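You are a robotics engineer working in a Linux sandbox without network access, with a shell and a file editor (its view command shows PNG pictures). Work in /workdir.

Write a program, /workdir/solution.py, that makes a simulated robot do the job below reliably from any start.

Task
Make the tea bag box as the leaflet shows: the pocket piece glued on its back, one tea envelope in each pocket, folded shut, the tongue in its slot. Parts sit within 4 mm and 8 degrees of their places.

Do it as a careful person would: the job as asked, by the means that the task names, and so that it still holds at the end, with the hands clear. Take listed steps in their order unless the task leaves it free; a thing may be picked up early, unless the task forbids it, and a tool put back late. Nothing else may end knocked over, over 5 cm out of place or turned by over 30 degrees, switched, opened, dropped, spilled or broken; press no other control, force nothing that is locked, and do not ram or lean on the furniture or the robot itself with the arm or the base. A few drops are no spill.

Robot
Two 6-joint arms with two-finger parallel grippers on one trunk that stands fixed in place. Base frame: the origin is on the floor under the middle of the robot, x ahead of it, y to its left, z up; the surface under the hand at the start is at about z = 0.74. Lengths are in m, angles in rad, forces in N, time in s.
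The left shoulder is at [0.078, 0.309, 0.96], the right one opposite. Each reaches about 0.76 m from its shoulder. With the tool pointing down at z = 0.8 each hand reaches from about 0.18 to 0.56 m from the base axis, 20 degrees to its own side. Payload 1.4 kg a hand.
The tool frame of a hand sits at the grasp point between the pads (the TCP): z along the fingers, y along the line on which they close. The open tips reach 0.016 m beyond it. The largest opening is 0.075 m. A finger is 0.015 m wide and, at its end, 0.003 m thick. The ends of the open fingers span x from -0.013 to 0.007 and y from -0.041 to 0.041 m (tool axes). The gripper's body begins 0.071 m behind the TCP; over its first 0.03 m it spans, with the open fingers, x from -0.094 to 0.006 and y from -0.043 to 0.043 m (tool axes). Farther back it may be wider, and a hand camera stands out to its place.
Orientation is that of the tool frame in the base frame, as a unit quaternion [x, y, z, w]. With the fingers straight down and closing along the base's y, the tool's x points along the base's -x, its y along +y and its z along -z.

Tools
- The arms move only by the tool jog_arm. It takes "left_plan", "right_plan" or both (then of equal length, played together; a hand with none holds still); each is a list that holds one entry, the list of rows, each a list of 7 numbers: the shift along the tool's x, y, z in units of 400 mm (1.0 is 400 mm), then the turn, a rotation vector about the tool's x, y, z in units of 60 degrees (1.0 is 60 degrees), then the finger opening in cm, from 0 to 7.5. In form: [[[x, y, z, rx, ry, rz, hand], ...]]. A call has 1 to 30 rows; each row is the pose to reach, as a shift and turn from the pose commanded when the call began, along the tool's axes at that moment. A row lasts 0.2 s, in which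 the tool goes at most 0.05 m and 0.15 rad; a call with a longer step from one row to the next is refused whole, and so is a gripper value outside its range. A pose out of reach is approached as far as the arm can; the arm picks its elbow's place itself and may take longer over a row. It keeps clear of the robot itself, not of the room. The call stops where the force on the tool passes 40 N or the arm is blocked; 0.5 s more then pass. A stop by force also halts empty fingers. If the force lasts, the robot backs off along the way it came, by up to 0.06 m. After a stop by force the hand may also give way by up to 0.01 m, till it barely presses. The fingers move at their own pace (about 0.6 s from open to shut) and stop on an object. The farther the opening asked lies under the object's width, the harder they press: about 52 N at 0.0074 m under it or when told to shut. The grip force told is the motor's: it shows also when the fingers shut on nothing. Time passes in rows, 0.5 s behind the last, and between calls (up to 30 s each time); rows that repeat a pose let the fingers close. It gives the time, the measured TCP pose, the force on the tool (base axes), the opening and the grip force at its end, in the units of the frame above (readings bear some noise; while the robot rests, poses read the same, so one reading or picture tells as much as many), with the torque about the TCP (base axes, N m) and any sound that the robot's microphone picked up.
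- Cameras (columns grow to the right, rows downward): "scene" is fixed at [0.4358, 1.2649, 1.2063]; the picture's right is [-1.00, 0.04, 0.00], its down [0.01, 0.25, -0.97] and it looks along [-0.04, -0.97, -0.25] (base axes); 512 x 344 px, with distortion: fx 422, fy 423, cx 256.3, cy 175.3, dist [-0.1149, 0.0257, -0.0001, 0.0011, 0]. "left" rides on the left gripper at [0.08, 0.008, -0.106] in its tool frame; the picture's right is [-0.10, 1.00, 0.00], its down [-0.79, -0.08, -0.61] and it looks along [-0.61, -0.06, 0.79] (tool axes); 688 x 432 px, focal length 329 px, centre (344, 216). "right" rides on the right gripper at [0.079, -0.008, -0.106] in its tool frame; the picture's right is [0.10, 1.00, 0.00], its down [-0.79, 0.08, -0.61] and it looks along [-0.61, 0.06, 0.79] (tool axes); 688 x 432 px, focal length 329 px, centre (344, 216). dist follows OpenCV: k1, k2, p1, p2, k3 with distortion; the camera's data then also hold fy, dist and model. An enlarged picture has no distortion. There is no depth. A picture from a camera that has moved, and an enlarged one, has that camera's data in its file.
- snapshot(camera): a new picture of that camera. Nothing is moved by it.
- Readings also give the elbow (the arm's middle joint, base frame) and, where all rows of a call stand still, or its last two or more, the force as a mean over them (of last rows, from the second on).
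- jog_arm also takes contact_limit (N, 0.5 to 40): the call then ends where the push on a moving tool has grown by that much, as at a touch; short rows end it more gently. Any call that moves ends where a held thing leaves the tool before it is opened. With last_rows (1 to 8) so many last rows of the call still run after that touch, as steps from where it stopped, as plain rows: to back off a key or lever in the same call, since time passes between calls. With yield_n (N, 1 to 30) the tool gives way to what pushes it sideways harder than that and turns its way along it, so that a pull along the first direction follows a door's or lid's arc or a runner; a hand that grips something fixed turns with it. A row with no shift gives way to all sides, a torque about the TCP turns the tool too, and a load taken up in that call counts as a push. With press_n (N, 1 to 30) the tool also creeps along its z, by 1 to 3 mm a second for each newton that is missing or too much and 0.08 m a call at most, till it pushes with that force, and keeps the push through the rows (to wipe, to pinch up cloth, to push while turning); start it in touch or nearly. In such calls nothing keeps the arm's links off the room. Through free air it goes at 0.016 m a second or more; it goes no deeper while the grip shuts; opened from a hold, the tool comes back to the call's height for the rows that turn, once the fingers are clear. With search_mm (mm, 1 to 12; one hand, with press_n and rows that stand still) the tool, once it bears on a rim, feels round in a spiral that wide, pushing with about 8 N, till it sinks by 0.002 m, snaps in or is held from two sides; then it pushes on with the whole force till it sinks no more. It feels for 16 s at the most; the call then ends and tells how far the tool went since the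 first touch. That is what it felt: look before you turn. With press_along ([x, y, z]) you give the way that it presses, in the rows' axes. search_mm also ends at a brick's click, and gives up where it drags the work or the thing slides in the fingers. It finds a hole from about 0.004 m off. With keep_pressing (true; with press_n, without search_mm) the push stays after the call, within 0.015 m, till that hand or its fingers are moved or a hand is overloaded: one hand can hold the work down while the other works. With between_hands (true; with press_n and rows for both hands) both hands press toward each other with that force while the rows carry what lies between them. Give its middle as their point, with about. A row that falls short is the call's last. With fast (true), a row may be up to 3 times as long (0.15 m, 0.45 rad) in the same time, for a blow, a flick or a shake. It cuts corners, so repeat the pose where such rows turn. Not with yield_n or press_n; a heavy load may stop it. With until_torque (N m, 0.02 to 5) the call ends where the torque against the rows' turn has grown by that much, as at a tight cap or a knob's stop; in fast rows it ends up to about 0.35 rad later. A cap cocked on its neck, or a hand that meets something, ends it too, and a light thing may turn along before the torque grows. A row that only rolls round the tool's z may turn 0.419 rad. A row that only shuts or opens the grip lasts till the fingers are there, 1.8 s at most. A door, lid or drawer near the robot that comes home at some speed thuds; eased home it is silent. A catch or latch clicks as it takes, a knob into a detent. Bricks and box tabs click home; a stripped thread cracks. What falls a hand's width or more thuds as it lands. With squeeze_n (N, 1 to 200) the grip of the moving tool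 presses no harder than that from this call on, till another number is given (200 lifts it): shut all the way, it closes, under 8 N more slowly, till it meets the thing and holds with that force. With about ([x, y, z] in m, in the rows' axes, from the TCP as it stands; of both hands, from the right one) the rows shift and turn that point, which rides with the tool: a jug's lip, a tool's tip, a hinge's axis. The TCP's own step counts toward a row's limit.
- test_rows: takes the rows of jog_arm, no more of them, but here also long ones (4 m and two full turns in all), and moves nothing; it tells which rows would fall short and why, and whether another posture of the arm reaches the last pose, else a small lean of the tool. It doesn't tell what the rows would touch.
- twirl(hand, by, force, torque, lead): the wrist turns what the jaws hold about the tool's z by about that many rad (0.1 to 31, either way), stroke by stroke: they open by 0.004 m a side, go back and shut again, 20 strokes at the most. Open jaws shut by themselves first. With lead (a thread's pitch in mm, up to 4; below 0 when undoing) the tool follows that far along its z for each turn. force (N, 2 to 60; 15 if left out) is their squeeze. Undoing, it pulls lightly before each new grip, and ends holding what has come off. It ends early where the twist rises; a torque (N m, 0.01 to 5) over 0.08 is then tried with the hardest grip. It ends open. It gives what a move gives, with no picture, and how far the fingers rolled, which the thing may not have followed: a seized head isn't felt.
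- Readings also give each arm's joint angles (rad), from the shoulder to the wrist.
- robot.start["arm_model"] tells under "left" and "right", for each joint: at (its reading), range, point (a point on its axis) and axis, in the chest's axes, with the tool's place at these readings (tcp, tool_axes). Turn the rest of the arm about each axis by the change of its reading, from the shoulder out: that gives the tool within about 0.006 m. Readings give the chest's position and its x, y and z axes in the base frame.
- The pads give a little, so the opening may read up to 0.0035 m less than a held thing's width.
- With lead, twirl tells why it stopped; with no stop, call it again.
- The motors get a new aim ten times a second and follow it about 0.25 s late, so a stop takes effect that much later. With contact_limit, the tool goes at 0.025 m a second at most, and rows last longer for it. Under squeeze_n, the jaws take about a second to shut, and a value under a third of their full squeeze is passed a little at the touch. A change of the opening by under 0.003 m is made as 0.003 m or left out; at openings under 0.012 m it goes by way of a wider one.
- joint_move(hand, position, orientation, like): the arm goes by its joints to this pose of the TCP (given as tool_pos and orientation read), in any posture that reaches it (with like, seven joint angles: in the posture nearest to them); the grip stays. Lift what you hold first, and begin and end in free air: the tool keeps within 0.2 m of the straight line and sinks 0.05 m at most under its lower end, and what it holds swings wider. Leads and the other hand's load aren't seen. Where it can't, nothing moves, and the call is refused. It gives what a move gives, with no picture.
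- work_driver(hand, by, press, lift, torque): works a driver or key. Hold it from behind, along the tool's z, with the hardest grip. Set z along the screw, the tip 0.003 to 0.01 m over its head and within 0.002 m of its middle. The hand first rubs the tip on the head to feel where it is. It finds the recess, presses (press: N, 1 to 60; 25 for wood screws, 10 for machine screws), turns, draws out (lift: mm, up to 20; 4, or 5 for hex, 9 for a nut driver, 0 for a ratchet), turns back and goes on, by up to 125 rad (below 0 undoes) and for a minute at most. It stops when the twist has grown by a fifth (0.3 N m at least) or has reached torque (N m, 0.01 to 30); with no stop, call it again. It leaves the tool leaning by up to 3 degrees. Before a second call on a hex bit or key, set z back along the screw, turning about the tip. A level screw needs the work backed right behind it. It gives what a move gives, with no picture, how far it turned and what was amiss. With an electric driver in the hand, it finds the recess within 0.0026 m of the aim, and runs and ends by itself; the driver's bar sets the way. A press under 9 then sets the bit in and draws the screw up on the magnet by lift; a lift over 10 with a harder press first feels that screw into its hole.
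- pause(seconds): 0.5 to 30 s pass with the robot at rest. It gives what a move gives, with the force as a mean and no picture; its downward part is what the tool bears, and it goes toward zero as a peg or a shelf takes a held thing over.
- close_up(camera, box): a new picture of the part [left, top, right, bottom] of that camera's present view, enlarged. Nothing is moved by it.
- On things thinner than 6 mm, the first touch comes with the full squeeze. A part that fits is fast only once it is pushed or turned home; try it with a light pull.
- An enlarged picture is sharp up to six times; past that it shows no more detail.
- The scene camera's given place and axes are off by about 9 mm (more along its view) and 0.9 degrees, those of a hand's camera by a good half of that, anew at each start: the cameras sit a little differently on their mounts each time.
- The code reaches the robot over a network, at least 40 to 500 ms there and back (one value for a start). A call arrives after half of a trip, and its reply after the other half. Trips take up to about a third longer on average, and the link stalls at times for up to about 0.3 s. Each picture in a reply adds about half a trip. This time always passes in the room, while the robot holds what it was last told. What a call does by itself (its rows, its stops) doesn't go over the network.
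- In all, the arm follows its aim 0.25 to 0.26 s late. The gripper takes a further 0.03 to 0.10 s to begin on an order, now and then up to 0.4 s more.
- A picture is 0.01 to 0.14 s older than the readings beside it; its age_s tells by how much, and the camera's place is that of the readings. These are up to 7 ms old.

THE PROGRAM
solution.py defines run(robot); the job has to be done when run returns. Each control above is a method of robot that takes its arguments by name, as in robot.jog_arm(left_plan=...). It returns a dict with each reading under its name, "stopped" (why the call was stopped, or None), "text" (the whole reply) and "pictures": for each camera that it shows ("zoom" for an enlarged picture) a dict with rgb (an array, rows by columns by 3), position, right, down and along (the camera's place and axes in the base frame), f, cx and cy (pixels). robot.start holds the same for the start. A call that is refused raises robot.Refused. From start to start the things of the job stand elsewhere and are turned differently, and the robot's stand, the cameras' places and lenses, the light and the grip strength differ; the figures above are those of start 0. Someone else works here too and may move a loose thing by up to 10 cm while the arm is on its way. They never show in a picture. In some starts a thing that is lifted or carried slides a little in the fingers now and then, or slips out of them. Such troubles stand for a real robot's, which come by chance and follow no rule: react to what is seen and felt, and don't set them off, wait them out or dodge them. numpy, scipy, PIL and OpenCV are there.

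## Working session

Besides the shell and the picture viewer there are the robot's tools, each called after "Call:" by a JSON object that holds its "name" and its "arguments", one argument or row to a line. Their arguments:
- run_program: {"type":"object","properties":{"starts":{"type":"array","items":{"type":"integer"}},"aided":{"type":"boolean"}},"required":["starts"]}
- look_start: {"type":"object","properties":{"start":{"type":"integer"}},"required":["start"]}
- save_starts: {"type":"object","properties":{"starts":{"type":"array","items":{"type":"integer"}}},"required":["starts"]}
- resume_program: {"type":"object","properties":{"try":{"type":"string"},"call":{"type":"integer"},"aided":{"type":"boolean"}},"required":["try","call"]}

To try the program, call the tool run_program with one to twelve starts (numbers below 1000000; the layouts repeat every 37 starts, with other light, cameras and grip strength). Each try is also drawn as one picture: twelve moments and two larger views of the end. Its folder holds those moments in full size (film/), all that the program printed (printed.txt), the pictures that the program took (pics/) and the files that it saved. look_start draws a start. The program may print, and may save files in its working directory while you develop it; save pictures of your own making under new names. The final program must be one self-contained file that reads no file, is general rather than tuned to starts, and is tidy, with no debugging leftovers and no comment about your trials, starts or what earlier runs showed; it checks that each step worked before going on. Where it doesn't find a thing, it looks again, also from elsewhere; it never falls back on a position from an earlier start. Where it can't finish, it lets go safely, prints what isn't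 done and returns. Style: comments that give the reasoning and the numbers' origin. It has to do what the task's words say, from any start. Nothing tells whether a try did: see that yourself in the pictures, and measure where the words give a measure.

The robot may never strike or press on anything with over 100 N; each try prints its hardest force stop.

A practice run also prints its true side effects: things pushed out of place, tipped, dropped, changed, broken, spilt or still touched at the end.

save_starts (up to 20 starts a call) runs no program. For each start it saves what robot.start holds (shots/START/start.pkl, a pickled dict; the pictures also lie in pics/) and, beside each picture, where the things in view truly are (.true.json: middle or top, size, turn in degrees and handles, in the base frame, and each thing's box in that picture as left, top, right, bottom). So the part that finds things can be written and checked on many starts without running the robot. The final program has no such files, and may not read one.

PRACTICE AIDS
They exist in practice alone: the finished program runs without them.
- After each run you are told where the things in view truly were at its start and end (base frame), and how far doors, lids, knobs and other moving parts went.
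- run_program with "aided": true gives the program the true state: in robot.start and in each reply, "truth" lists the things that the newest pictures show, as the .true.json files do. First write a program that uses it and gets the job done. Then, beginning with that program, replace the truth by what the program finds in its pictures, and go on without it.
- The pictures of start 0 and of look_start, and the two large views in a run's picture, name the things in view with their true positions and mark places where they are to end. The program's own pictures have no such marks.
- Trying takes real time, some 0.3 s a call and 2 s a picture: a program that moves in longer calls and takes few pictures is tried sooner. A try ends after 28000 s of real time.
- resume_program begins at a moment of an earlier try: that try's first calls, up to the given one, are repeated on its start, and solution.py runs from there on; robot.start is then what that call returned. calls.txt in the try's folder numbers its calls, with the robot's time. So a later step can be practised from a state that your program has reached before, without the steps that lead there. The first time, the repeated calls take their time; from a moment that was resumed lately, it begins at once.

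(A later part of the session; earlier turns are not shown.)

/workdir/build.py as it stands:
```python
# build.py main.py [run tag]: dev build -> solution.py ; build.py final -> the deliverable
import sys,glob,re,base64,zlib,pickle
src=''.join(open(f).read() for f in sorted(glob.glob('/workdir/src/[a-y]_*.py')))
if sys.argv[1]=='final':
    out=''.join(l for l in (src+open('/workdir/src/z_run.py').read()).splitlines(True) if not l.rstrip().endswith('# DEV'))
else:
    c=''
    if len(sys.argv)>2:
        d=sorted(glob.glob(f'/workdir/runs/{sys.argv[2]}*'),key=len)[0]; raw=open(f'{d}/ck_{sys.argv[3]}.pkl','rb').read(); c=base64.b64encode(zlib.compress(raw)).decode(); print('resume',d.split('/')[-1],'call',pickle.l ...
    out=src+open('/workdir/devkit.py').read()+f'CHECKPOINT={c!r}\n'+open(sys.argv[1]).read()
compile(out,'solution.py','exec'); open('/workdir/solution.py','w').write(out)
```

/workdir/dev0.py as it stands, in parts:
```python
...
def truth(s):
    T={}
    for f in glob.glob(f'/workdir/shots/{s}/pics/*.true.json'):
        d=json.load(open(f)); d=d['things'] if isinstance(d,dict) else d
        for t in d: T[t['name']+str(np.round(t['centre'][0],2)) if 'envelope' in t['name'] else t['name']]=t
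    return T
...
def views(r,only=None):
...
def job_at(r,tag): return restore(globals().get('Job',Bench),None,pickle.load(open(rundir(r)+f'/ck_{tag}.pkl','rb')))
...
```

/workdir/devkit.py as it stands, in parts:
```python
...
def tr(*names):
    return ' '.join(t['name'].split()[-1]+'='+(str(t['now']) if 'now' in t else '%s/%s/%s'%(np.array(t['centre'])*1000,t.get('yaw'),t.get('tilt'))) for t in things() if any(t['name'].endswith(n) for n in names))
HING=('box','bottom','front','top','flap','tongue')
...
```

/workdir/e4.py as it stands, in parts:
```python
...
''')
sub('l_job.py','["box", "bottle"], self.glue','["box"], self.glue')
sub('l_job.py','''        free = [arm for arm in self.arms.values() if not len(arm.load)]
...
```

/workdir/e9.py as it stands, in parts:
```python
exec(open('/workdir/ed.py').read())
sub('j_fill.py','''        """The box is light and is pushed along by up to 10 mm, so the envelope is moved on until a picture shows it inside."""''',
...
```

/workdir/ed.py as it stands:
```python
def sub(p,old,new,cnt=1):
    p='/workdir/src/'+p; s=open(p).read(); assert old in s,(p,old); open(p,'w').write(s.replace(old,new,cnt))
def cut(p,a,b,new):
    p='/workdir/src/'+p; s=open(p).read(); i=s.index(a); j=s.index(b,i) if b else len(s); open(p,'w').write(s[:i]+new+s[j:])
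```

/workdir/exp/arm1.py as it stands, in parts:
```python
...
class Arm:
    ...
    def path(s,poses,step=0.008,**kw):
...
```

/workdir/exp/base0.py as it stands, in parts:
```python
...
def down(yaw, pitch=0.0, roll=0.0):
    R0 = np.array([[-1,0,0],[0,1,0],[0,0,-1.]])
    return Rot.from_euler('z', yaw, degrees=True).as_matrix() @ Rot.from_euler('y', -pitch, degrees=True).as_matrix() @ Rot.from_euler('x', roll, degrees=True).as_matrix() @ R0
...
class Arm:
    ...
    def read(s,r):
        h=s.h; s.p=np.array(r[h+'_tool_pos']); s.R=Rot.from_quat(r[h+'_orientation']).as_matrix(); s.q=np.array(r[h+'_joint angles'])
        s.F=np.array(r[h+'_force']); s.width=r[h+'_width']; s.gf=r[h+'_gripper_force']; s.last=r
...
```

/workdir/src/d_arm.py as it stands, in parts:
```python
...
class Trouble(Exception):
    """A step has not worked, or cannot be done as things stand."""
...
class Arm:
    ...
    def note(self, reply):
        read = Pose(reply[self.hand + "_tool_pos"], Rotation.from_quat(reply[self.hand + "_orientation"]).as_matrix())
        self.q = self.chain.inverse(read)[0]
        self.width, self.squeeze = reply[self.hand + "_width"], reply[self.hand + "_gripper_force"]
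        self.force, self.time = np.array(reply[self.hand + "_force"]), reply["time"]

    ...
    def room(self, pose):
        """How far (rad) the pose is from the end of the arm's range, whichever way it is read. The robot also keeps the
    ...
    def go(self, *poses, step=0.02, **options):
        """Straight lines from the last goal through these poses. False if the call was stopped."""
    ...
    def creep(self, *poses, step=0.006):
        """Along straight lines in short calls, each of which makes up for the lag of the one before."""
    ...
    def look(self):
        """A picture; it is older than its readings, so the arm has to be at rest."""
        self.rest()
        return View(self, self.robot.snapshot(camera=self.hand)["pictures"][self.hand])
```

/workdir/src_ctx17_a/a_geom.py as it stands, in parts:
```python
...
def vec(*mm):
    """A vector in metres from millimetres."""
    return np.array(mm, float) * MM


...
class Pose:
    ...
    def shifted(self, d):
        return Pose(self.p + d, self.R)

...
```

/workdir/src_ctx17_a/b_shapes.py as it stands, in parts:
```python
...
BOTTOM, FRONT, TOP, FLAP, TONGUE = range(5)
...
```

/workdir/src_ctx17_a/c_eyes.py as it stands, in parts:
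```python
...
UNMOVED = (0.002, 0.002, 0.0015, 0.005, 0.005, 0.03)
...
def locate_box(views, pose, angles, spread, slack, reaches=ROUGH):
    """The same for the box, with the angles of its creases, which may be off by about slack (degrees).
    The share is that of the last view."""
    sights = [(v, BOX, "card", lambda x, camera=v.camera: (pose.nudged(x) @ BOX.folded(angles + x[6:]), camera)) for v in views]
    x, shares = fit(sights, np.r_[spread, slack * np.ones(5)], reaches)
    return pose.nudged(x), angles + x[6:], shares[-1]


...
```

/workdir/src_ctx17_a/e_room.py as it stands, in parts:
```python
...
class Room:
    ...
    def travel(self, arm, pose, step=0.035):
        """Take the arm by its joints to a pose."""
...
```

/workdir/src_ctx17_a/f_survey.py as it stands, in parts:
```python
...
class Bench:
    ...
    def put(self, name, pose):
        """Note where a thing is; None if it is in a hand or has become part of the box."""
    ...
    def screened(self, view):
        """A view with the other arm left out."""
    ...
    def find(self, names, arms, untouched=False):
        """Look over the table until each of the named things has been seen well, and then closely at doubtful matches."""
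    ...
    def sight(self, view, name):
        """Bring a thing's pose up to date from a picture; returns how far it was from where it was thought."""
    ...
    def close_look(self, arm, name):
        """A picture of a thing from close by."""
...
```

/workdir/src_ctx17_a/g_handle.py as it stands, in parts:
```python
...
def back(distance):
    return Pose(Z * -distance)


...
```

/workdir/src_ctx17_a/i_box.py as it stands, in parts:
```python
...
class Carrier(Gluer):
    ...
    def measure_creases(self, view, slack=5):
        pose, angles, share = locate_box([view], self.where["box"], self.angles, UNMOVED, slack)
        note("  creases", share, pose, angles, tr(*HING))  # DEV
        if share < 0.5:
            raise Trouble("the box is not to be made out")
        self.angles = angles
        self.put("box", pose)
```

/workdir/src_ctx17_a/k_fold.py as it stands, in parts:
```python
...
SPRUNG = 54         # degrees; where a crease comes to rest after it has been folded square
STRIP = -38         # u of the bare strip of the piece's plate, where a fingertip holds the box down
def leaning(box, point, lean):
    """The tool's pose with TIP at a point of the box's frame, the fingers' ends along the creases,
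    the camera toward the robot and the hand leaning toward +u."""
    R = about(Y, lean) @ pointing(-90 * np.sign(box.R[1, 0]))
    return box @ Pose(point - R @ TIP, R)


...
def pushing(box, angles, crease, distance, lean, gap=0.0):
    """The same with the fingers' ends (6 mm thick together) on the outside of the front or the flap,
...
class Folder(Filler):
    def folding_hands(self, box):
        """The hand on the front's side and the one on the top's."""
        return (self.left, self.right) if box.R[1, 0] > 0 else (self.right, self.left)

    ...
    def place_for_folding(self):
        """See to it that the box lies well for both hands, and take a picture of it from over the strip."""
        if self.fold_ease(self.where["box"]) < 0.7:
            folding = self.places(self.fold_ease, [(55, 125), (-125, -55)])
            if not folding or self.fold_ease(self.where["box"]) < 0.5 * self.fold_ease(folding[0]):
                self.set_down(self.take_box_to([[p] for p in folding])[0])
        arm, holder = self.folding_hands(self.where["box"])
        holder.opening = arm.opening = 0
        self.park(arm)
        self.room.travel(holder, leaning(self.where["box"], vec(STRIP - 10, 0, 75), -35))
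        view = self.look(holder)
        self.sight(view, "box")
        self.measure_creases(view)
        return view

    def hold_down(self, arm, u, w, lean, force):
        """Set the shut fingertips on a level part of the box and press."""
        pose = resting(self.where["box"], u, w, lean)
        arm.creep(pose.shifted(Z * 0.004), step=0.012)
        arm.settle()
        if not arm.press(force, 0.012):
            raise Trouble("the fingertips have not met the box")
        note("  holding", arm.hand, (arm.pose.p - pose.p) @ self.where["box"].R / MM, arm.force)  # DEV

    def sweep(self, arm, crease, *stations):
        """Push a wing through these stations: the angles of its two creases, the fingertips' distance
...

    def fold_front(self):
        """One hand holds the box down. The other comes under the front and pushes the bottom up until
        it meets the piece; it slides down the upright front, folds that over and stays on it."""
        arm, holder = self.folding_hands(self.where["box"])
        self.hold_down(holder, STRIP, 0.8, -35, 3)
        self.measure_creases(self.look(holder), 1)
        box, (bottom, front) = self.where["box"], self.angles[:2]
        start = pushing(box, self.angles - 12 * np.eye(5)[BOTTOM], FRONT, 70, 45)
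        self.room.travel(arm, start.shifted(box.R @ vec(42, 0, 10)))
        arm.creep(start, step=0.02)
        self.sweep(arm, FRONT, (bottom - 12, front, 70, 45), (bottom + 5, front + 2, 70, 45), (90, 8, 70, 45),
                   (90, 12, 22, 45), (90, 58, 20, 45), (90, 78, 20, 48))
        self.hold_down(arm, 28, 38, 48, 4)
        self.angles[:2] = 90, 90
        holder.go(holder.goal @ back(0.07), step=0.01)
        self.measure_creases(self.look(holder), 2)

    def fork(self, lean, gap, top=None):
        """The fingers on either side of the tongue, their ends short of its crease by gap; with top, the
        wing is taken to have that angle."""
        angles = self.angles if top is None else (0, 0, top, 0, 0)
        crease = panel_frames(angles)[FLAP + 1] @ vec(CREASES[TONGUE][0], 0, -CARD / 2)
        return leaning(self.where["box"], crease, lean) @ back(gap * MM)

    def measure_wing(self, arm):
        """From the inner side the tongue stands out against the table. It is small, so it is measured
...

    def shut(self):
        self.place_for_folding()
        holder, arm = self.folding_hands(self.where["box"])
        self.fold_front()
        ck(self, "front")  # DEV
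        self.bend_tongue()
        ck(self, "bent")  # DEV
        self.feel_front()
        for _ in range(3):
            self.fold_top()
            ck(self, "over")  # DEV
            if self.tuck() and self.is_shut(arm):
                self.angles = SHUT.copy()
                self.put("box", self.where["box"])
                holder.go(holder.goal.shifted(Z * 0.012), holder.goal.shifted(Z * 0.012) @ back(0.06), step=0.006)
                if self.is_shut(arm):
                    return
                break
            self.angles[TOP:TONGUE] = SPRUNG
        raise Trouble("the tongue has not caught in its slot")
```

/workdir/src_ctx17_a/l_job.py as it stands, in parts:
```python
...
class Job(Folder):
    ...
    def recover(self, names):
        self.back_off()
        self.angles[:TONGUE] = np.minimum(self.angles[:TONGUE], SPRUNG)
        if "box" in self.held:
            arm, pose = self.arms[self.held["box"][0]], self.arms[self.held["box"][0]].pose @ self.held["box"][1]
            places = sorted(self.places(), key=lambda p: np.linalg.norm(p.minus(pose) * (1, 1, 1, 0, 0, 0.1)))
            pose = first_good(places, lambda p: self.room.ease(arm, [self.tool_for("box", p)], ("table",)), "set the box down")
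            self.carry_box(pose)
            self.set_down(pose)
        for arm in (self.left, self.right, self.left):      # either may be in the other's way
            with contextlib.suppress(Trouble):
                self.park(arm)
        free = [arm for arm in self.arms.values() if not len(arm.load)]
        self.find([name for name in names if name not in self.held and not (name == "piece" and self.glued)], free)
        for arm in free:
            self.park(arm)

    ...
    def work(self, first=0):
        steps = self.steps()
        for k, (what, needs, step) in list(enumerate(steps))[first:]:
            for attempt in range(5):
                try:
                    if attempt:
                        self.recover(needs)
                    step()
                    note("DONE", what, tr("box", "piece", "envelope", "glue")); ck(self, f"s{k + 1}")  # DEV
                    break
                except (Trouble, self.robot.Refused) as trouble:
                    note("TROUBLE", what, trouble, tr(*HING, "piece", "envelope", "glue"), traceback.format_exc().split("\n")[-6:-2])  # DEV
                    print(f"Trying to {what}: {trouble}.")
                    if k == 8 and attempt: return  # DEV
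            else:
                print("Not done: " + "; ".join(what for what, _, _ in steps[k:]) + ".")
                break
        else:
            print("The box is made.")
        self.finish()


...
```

```bash
cd /workdir && cat > t108.py <<'E'
exec(open('dev0.py').read())
import re,time
def tang(v):
    T=v.truth['things'] if isinstance(v.truth,dict) else v.truth
    d={t['name'].split()[-1]:t.get('now') for t in T if 'now' in t}; return [d.get(k) for k in('bottom','front','top','flap','tongue')]
cases=[('099_start18',812,'099_start18'),('099_start18',979,'099_start18'),('100_start18',843,'099_start18')]
for d in sorted(glob.glob('runs/09[679]_*')):
    if os.path.exists(d+'/ck_front.pkl') and '099_start18' not in d: cases.append((d[5:],pickle.load(open(d+'/ck_front.pkl','rb'))['n'],d[5:]))
for r,n,c in cases[:13]:
    job=job_at(c,'front'); v=views(r,(n,))[n]
    holder,arm=job.folding_hands(job.where['box']); job.arms[v.arm.hand]=v.arm; job.room.arms=job.arms; v=job.screened(v)
    o=[]
    for pair in((90,90),(72,104),(55,112)):
        a=job.angles.copy(); a[:2]=pair; p,a,s=locate_box([v],job.where['box'],a,UNMOVED,(6,6,2,2,2)); o.append((np.round(a[:2]).tolist(),round(float(s),2)))
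    print(r,n,tang(v)[:2],o)
E
python3 t108.py; grep -n "UNMOVED *=\|ROUGHLY_ON_TABLE *=\|^ROUGH *=\|ON_TABLE *=" src/*.py; awk '/^def fit\(/{f=1} /^def locate_box/{f=0} f' src/c_eyes.py
```

```text
099_start18 812 [58.7, 109.2] [([76.0, 112.0], 0.81), ([69.0, 117.0], 0.8), ([57.0, 111.0], 0.9)]
099_start18 979 [20.0, 127.0] [([95.0, 102.0], 0.87), ([92.0, 102.0], 0.86), ([48.0, 133.0], 0.83)]
100_start18 843 [75.4, 103.6] [([77.0, 103.0], 0.89), ([75.0, 104.0], 0.88), ([74.0, 105.0], 0.89)]
096_start0 783 [90.4, 90.4] [([89.0, 92.0], 0.97), ([88.0, 93.0], 0.97), ([87.0, 94.0], 0.96)]
096_start1 774 [92.1, 88.6] [([92.0, 89.0], 0.94), ([91.0, 89.0], 0.93), ([73.0, 107.0], 0.82)]
096_start10 1057 [91.7, 89.1] [([91.0, 90.0], 0.96), ([89.0, 91.0], 0.94), ([88.0, 92.0], 0.96)]
096_start12 869 [90.1, 90.7] [([89.0, 92.0], 0.95), ([88.0, 92.0], 0.95), ([88.0, 93.0], 0.95)]
096_start13 811 [91.2, 89.6] [([90.0, 91.0], 0.93), ([89.0, 92.0], 0.95), ([87.0, 93.0], 0.96)]
096_start2 787 [90.6, 90.2] [([89.0, 91.0], 0.94), ([88.0, 92.0], 0.93), ([88.0, 93.0], 0.95)]
096_start6 888 [90.1, 90.7] [([89.0, 92.0], 0.95), ([88.0, 92.0], 0.95), ([88.0, 93.0], 0.95)]
097_start11 766 [89.9, 90.9] [([90.0, 91.0], 0.97), ([88.0, 92.0], 0.95), ([87.0, 94.0], 0.94)]
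097_start15 852 [93.5, 87.2] [([92.0, 88.0], 0.96), ([92.0, 89.0], 0.96), ([90.0, 90.0], 0.96)]
097_start16 911 [90.6, 90.2] [([88.0, 92.0], 0.93), ([87.0, 94.0], 0.93), ([85.0, 95.0], 0.92)]
src/c_eyes.py:205:ON_TABLE = (0.02, 0.02, 0.0008, 0.005, 0.005, 0.3)
src/c_eyes.py:206:UNMOVED = (0.002, 0.002, 0.0015, 0.005, 0.005, 0.03)
src/c_eyes.py:207:ROUGHLY_ON_TABLE = (0.03, 0.03, 0.004, 0.02, 0.02, 0.3)
def fit(sights, spread, reaches, extra=None, x=None):
    """Fit parameters x (zero at first, with these standard deviations) to outlines in pictures.
    sights lists (view, shape, colour, place), where place(x) gives the shape's points and the
    camera. Edges are sought within each reach (px) in turn. extra(x) may add more residuals.
    Returns x and, for each sight, the share of its outline that has an edge within 1.5 px."""
    spread = np.asarray(spread, float)
    x = np.zeros(len(spread)) if x is None else x
    for reach in reaches:
        matches, totals = [], []
        for view, shape, colour, place in sights:
            ends, share, pixels, normals = view.outline(shape, *place(x))
            offset = view.edges(colour, pixels, normals, reach) if len(ends) else np.zeros(0)
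            ok = np.isfinite(offset)
            matches.append((ends[ok], share[ok], pixels[ok] + normals[ok] * offset[ok, None], normals[ok]))
            totals.append(len(ends))

        def misses(x):
            result = []
            for (view, _, _, place), (ends, share, found, normals) in zip(sights, matches):
                points, camera = place(x)
                result.append(np.sum((view.pixels(along(points, ends, share), camera) - found) * normals, 1))
            return result

        def residuals(x):
            return np.concatenate(misses(x) + [x / spread] + ([extra(x)] if extra else []))

        count, r = sum(len(m[0]) for m in matches), residuals(x)
        slopes = np.array([(residuals(x + step) - r) * 100 for step in np.diag(spread / 100)]).T
        # Least squares on the linear model, reweighted so that stray edges lose their say.
        change, weights = np.zeros(len(x)), np.ones(len(r))
        for scale in np.geomspace(reach, max(0.5, reach / 8), 6):
            weights[:count] = 1 / np.sqrt(1 + ((r + slopes @ change)[:count] / scale) ** 2) / max(1, reach / 4)
            change = np.linalg.lstsq(slopes * weights[:, None], -r * weights, rcond=None)[0]
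        x = x + change * spread
    return x, np.array([np.sum(np.abs(m) < 1.5) / max(total, 25) for m, total in zip(misses(x), totals)])


FINE, ROUGH = (5, 3, 2), (18, 12, 8, 5, 3, 2)
# What is left open for a thing on the table: the arm's own error in height and tilt is small.
ON_TABLE = (0.02, 0.02, 0.0008, 0.005, 0.005, 0.3)
UNMOVED = (0.002, 0.002, 0.0015, 0.005, 0.005, 0.03)
ROUGHLY_ON_TABLE = (0.03, 0.03, 0.004, 0.02, 0.02, 0.3)


def locate(views, shape, colour, pose, spread=ON_TABLE, reaches=ROUGH, points=None):
    """The pose of a rigid thing near the given one, and the share of its outline that fits."""
    points = shape.points if points is None else points
    sights = [(v, shape, colour, lambda x, camera=v.camera: (pose.nudged(x) @ points, camera)) for v in views]
    x, shares = fit(sights, spread, reaches)
    return pose.nudged(x), shares.max()
```

```bash
cd /workdir && cat > e10.py <<'E'
exec(open('/workdir/ed.py').read())
cut('k_fold.py','    def fold_front(self):','    def fork(','''    def fold_front(self):
        """One hand holds the box down. The other comes under the front and pushes the bottom up until
        it meets the piece; it slides down the upright front, folds that over and stays on it. The fingers' edge would
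        catch in the slot, 60 mm from the crease, so they are below that by the time their tips touch."""
        arm, holder = self.folding_hands(self.where["box"])
        if self.angles[TOP] > 25:       # the wing stands over the strip: it is pushed aside from within
            holder.creep(*(leaning(self.where["box"], vec(u, 0, w), lean) for u, w, lean in ((-25, 80, -30), (-25, 42, -30), (STRIP, 38, -35))), step=0.012)
        self.hold_down(holder, STRIP, 0.8, -35, 3)
        self.measure_creases(self.look(holder), (1, 1, 10, 10, 1) if self.angles[TOP] > 25 else 1)
        box, (bottom, front) = self.where["box"], self.angles[:2]
        distance = 52 if front < 25 else 20
        first = 70 if bottom + front < 45 else distance
        start = pushing(box, self.angles - 12 * np.eye(5)[BOTTOM], FRONT, first, 45)
        self.room.travel(arm, start.shifted(box.R @ vec(42, 0, 10)))
        arm.creep(start, step=0.02)
        self.sweep(arm, FRONT, (bottom - 12, front, first, 45), (max(bottom, 48), 5, distance, 45), (90, 8, distance, 45),
                   (90, 12, 20, 45), (90, 58, 20, 45), (90, 78, 20, 48))
        self.hold_down(arm, 28, 38, 48, 4)
        self.angles[:2] = 90, 90
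        holder.go(holder.goal @ back(0.07), step=0.01)
        self.measure_creases(self.look(holder), (6, 6, 2, 2, 2) if self.angles[TOP] < 25 else (6, 6, 10, 10, 2))
        if self.angles[BOTTOM] < 83:
            raise Trouble("the bottom has not come up square")

''')
sub('k_fold.py','''    def hold_down(self''','''    def find_folded(self, arm):
        """After trouble in folding, each wing may be anywhere between raised and folded, so the fit is begun from
        several states of either. False if the box is not where it was."""
        view = self.close_look(arm, "box")
        for wing in (BOTTOM, TOP, BOTTOM):
            guesses = [np.r_[self.angles[:wing], pair, self.angles[wing + 2:]] for pair in ((20, 2), (50, 8), (50, 50), (90, 90))]
            pose, angles, share = max((locate_box([view], self.where["box"], guess, (0.01, 0.01, 0.001, 0.005, 0.005, 0.1), (10, 10, 10, 10, 2))
                                       for guess in guesses), key=lambda entry: entry[2])
            note("  folded", share, pose, angles, tr(*HING))  # DEV
            if share > 0.6:
                self.angles = angles
                self.put("box", pose)
        return share > 0.7

    def hold_down(self''')
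sub('k_fold.py','''    def shut(self):
        self.place_for_folding()
''','''    def shut(self):
        if min(self.angles[:TONGUE]) > 80:      # the creases spring back unless the tongue holds them
            return
        self.place_for_folding()
''')
sub('l_job.py','''        self.find([name for name in names if name not in self.held and not (name == "piece" and self.glued)], free)
''','''        lost = [name for name in names if name not in self.held and not (name == "piece" and self.glued)]
        if self.angles[BOTTOM] < 15:
            self.find(lost, free)
        elif not self.find_folded(self.folding_hands(self.where["box"])[1]):
            self.find(lost, free)
            self.find_folded(self.folding_hands(self.where["box"])[1])
''')
sub('l_job.py','''        self.angles[:TONGUE] = np.minimum(self.angles[:TONGUE], SPRUNG)
''','''        self.angles[:TONGUE] = np.minimum(self.angles[:TONGUE], SPRUNG)
        if self.where.get("box"):
            self.put("box", self.where["box"])
''')
sub('l_job.py','''                    if k == 8 and attempt: return  # DEV
''','''                    if k == 8 and attempt > 1: return  # DEV
''')
E
python3 e10.py; cat > m45.py <<'E'
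def main(job):
    # first fold with the new path; then force a trouble after the top has been folded over
    real=Job.tuck; n=[0]
    def tuck(s):
        n[0]+=1
        if n[0]==1: raise Trouble('forced')
        return real(s)
    Job.tuck=tuck
    job.work(8)
E
python3 build.py m45.py 099_start18 s8
```

```text
resume 099_start18 call 746
```

Call:
{"name": "resume_program", "arguments": {
  "try": "099_start18",
  "call": 746,
  "aided": true
}}

```text
start 18: the program ran to its end; ended at 1225 s after 360 calls; force stops 0; side effects: none; picture: runs/101_start18/film.png
truly, at the start (base frame, m): tea bag box middle [0.357, 0.061, 0.741], turned 107.0 degrees; pleated pocket piece middle [0.279, 0.31, 0.792], turned -74.0 degrees; tea envelope middle [0.41, -0.249, 0.782], turned -99.0 degrees; tea envelope middle [0.233, -0.22, 0.782], turned -99.0 degrees; tea envelope middle [0.322, -0.235, 0.782], turned -99.0 degrees; sachet board middle [0.322, -0.235, 0.753], turned -99.0 degrees; tea bag box top middle [0.294, 0.042, 0.741], turned to 0.0 degrees (shut 90.0, open 0.0); tea bag box flap middle [0.261, 0.032, 0.741], turned to 0.0 degrees (shut 90.0, open 0.0); tea bag box tongue middle [0.242, 0.026, 0.741], turned to 0.0 degrees (shut 90.0, open 0.0); tea bag box bottom middle [0.419, 0.08, 0.741], turned to 0.0 degrees (shut 90.0, open 0.0); tea bag box front middle [0.48, 0.099, 0.741], turned to 0.0 degrees (shut 90.0, open 0.0); craft glue middle [0.417, 0.349, 0.814], turned -74.0 degrees; glue board middle [0.335, 0.326, 0.765], turned -74.0 degrees; leaflet middle [0.664, -0.002, 0.873], turned -98.0 degrees
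truly, at the end (base frame, m): tea bag box middle [0.353, 0.037, 0.741], turned -13.0 degrees; pleated pocket piece middle [0.354, 0.037, 0.759], turned -13.0 degrees; tea envelope middle [0.351, 0.028, 0.763], turned -13.0 degrees; craft glue middle [0.416, 0.348, 0.814], turned -74.0 degrees; glue board middle [0.335, 0.326, 0.765], turned -74.0 degrees; sachet board middle [0.322, -0.235, 0.753], turned -99.0 degrees; tea towel middle [0.526, 0.567, 0.761], its own corners [[0.407, 0.638, 0.747], [0.407, 0.482, 0.759], [0.643, 0.496, 0.747], [0.643, 0.637, 0.747]], 32% lying open; linen tray middle [0.525, 0.565, 0.76], turned -90.0 degrees; tea bag box top middle [0.363, 0.082, 0.761], turned to 91.6 degrees (shut 90.0, open 0.0); tea bag box flap middle [0.359, 0.067, 0.781], turned to 88.2 degrees (shut 90.0, open 0.0); tea bag box tongue middle [0.356, 0.052, 0.776], turned to 95.9 degrees (shut 90.0, open 0.0); tea bag box front middle [0.352, 0.036, 0.778], turned to 89.8 degrees (shut 90.0, open 0.0); tea bag box bottom middle [0.342, -0.007, 0.76], turned to 90.9 degrees (shut 90.0, open 0.0)
truly, parts that move: tea bag box top turns from 90 (shut) to 0 (open) degrees: 0 at the start, 0 to 91.9 on the way, 91.6 at the end; tea bag box flap turns from 90 (shut) to 0 (open) degrees: 0 at the start, -0.7 to 88.2 on the way, 88.2 at the end; tea bag box tongue turns from 90 (shut) to 0 (open) degrees: 0 at the start, 0 to 169.7 on the way, 95.9 at the end; tea bag box bottom turns from 90 (shut) to 0 (open) degrees: 0 at the start, 0 to 91.1 on the way, 90.9 at the end; tea bag box front turns from 90 (shut) to 0 (open) degrees: 0 at the start, 0 to 96.8 on the way, 89.8 at the end
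Trying to fold the box shut: forced.
The box is made.
```

```bash
cd /workdir && grep -v profile runs/101_start18/out.txt | cut -c1-250 | head -70
```

```text
#750 t882   sight box 0.9728 ([348.6  28.9 742.9] mm, [  -0.3    0.  -102.6] deg) [0.22 0.32 0.44]
#750 t882   creases 0.9754 ([348.6  28.9 743. ] mm, [  -0.4    0.  -102.6] deg) [22.89 1.82 10.9 3.82 -1.39] box=[353.  33. 741.]/-12.0/0 top=11.9 flap=1.2 tongue=0.3 bottom=25.3 front=0.4
#766 t897   holding left [ 2.02 -1.11 -2.45] [0. 2. 6.9]
#769 t899   creases 0.9603 ([346.5  26.8 740.9] mm, [  -0.2    0.3 -102.7] deg) [23.54 1.99 11.17 3.72 -1.5 ] box=[353.  32. 741.]/-12.0/0 top=11.9 flap=1.2 tongue=0.3 bottom=25.3 front=0.4
#815 t941   holding right [-1.85 -1.92 -0.3 ] [-2. -4.3 7.7]
#818 t944   creases 0.958 ([349.   28.2 741.6] mm, [   0.1    0.2 -102.4] deg) [90.9 89.88 11.67 2.57 -1.73] box=[353.  32. 741.]/-12.0/0 bottom=91.1 front=89.7 flap=1.1 tongue=0.3 top=11.9
#818 t944 == checkpoint front
#823 t949   wing [11. 3. 5.] 0.7673 [11. 0. 28.] 0.4171 [ 11. 3. 114.] 0.4403 box=[353.  32. 741.]/-12.0/0 bottom=91.0 front=89.7 flap=1.1 tongue=0.3 top=11.9
#828 t956   creases 0.9105 ([346.4  26.7 740.9] mm, [   0.4    0.3 -102.6] deg) [89.42 91.39 11.2 1.66 4.62] box=[353.  33. 741.]/-12.0/0 tongue=0.3 bottom=91.0 front=89.7 flap=1.1 top=11.9
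#879 t1000   wing [ 5. -1. -76.] 0.6933 [ 5. -1. 98.] 0.9189 [ 5. -1. 98.] 0.3933 box=[353.  33. 741.]/-12.0/0 bottom=91.0 front=89.7 tongue=96.7 flap=-0.5 top=5.1
#904 t1024   wing [13. 2. 4.] 0.3333 [12. 5. 93.] 0.9419 [12. 5. 94.] 0.947 box=[353.  33. 741.]/-12.0/0 bottom=91.0 front=89.7 tongue=92.6 flap=1.3 top=13.7
#904 t1024 == checkpoint bent
#909 t1029   slot [0.97 1. ] [ 0.45 -1.12 -0.41] 0.3331
#915 t1034   front at [-11.63 -0.72 0.24] [ 1.3 -1.6 5.4]
#921 t1040   creases 0.9497 ([346.9  28.7 741. ] mm, [   0.2    0.3 -102.2] deg) [90.14 90.29 12.95 2.47 93.59] box=[353.  33. 741.]/-12.0/0 bottom=91.0 front=89.7 tongue=92.6 flap=1.3 top=13.7
#948 t1066 == checkpoint over
#948 t1066 TROUBLE fold the box shut forced box=[353.  33. 741.]/-12.0/0 piece=[354.  33. 759.]/-12.0/0 envelope=[350.  24. 745.]/-12.0/0 envelope=[350.  24. 754.]/-12.0/0 envelope=[352.  24. 763.]/-12.0/0 flap=61.9 tongue=92.6 bottom=91.0 front=89.8
#956 t1080   ease look at the box 1.8955
#959 t1085   folded 0.7472 ([351.8  36.6 743.2] mm, [   0.1    0.4 -102.4] deg) [51.05 54.44 49.42 2.47 93.59] box=[355.  41. 741.]/-12.0/0 tongue=92.6 front=52.0 flap=30.3 top=51.4 bottom=52.2
#959 t1085   folded 0.94 ([351.6  36.9 743.6] mm, [  -0.     0.5 -102.4] deg) [50.83 54.67 50.22 32.66 93.59] box=[355.  41. 741.]/-12.0/0 tongue=92.6 front=52.0 flap=30.3 top=51.4 bottom=52.2
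#959 t1085   folded 0.9407 ([351.5  37.  743.9] mm, [  -0.1    0.5 -102.4] deg) [50.81 54.74 49.91 33.47 93.59] box=[355.  41. 741.]/-12.0/0 tongue=92.6 front=52.0 flap=30.3 top=51.4 bottom=52.2
#965 t1094   sight box 0.8142 ([350.7  36.7 742.6] mm, [  -0.1   -0.1 -102.3] deg) [-0.86 -0.22 -1.26]
#965 t1094   creases 0.9009 ([350.9  37.5 742.4] mm, [  -0.1    0.1 -102.3] deg) [48.94 55.54 59.76 9.55 94.71] box=[355.  41. 741.]/-12.0/0 tongue=92.6 flap=30.3 top=51.4 front=52.0 bottom=52.2
#983 t1111   holding left [ 1.57 -0.62 -1.56] [0.9 1.3 5.8]
#985 t1112   creases 0.9412 ([347.4  31.7 741.5] mm, [   0.1    0.4 -102.2] deg) [52.03 53.08 60.65 9.55 94.71] box=[354.  40. 741.]/-12.0/0 top=23.2 flap=26.1 tongue=102.9 bottom=52.2 front=51.9
#1013 t1138   holding right [-4.9 -1.07 -1.22] [-0.4 -2.1 7.5]
#1016 t1141   creases 0.9 ([349.8  31.8 740.7] mm, [   0.2    0.3 -102.2] deg) [95.06 85.36 60.81 9.55 94.71] box=[354.  40. 741.]/-12.0/0 tongue=96.0 bottom=91.0 flap=25.5 front=89.7 top=36.0
#1016 t1141 == checkpoint front
#1020 t1144   wing [ 63. 12. -17.] 0.2362 [65. 10. 56.] 0.534 [65. 10. 90.] 0.5393 box=[354.  40. 741.]/-12.0/0 bottom=91.0 front=89.7 tongue=95.9 flap=25.2 top=36.0
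#1020 t1144 == checkpoint bent
#1025 t1149   slot [0.93 1. ] [-1.71 -1.48 0.76] 0.4211
#1032 t1155   front at [-12.25 -0.97 -0.38] [ 0.1 -0.5 7.3]
#1036 t1160   creases 0.6728 ([348.2  36.9 740.3] mm, [  -0.4   -0.  -102.7] deg) [93.77 86.37 55.61 2.94 90.57] box=[354.  40. 741.]/-12.0/0 bottom=91.0 front=89.7 tongue=95.9 flap=25.2 top=36.0
#1055 t1177 == checkpoint over
#1077 t1194   slot [0.24 0.99] [-0.79 -0.88 0.05] -0.0277
#1078 t1194   tuck -11.5 9 [-11. 11.35 8.54] gap 1.9 box=[354.  41. 741.]/-12.0/0 tongue=95.9 flap=78.2 front=89.7 bottom=91.0 top=87.8 [0.6 0.2 0.4]
#1082 t1197   slot [0.12 1. ] [ 0.34 -0.34 0.07] 0.0082
#1083 t1197   tuck -9.4031 5.4 [-10.15 11.29 5.52] gap 2.2 box=[354.  41. 741.]/-12.0/0 tongue=95.9 flap=86.6 front=89.7 bottom=91.0 top=88.2 [0.9 0.3 2.2]
#1086 t1199   slot [0.12 0.92] [-0.13 -0.12 0.03] -0.0139
#1087 t1199   tuck -8.9466 5.4 [-8.79 10.98 4.58] gap 0.9 box=[354.  41. 741.]/-12.0/0 tongue=95.9 flap=86.5 front=89.7 bottom=91.0 top=90.0 [-1.5 1.2 0.6]
#1089 t1200   home 0.5 4.4 [-1.8 10.98 4.22] box=[354.  41. 741.]/-12.0/0 tongue=95.9 flap=86.5 front=89.7 bottom=91.0 top=90.0
#1090 t1201    !! ['heard: click']
#1091 t1201   home 1 3.4 [-1.17 11.51 3.11] box=[354.  41. 741.]/-12.0/0 tongue=95.9 flap=88.2 front=89.8 bottom=91.0 top=91.6
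#1096 t1206   shut 0.0 0.8182 1 box=[354.  41. 741.]/-12.0/0 bottom=90.9 front=89.8 flap=88.2 tongue=95.9 top=91.6
#1099 t1211   shut 0.0 0.8224 1 box=[353.  37. 741.]/-13.0/0 flap=88.2 tongue=95.9 front=89.8 top=91.6 bottom=90.9
#1099 t1211 DONE fold the box shut box=[353.  37. 741.]/-13.0/0 piece=[354.  37. 759.]/-13.0/0 envelope=[349.  29. 745.]/-13.0/0 envelope=[349.  28. 754.]/-13.0/0 envelope=[351.  28. 763.]/-13.0/0 glue=[416. 348. 814.]/-74.0/0
#1099 t1211 == checkpoint s9
#1106 t1225 end cpu 9.1215
```

```bash
cd /workdir && cat > e11.py <<'E'
exec(open('/workdir/ed.py').read())
sub('k_fold.py','''        self.sight(view, "box")
        self.measure_creases(view)
        return view''','''        self.sight(view, "box")
        self.measure_creases(view, (5, 5, 1, 1, 1))     # little of the top wing shows from here
        return view''')
sub('k_fold.py','''(STRIP, 38, -35))), step=0.012)
        self.hold_down(holder, STRIP, 0.8, -35, 3)
        self.measure_creases(self.look(holder), (1, 1, 10, 10, 1) if self.angles[TOP] > 25 else 1)
''','''(STRIP, 38, -35))), step=0.012)
            self.angles[TOP] = min(self.angles[TOP], 36)
        self.hold_down(holder, STRIP, 0.8, -35, 3)
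        self.measure_creases(self.look(holder), 1)
''')
sub('k_fold.py','(6, 6, 2, 2, 2) if self.angles[TOP] < 25 else (6, 6, 10, 10, 2))','(6, 6, 2, 2, 1))')
E
python3 e11.py; python3 build.py m1.py
```

```text
(no output)
```

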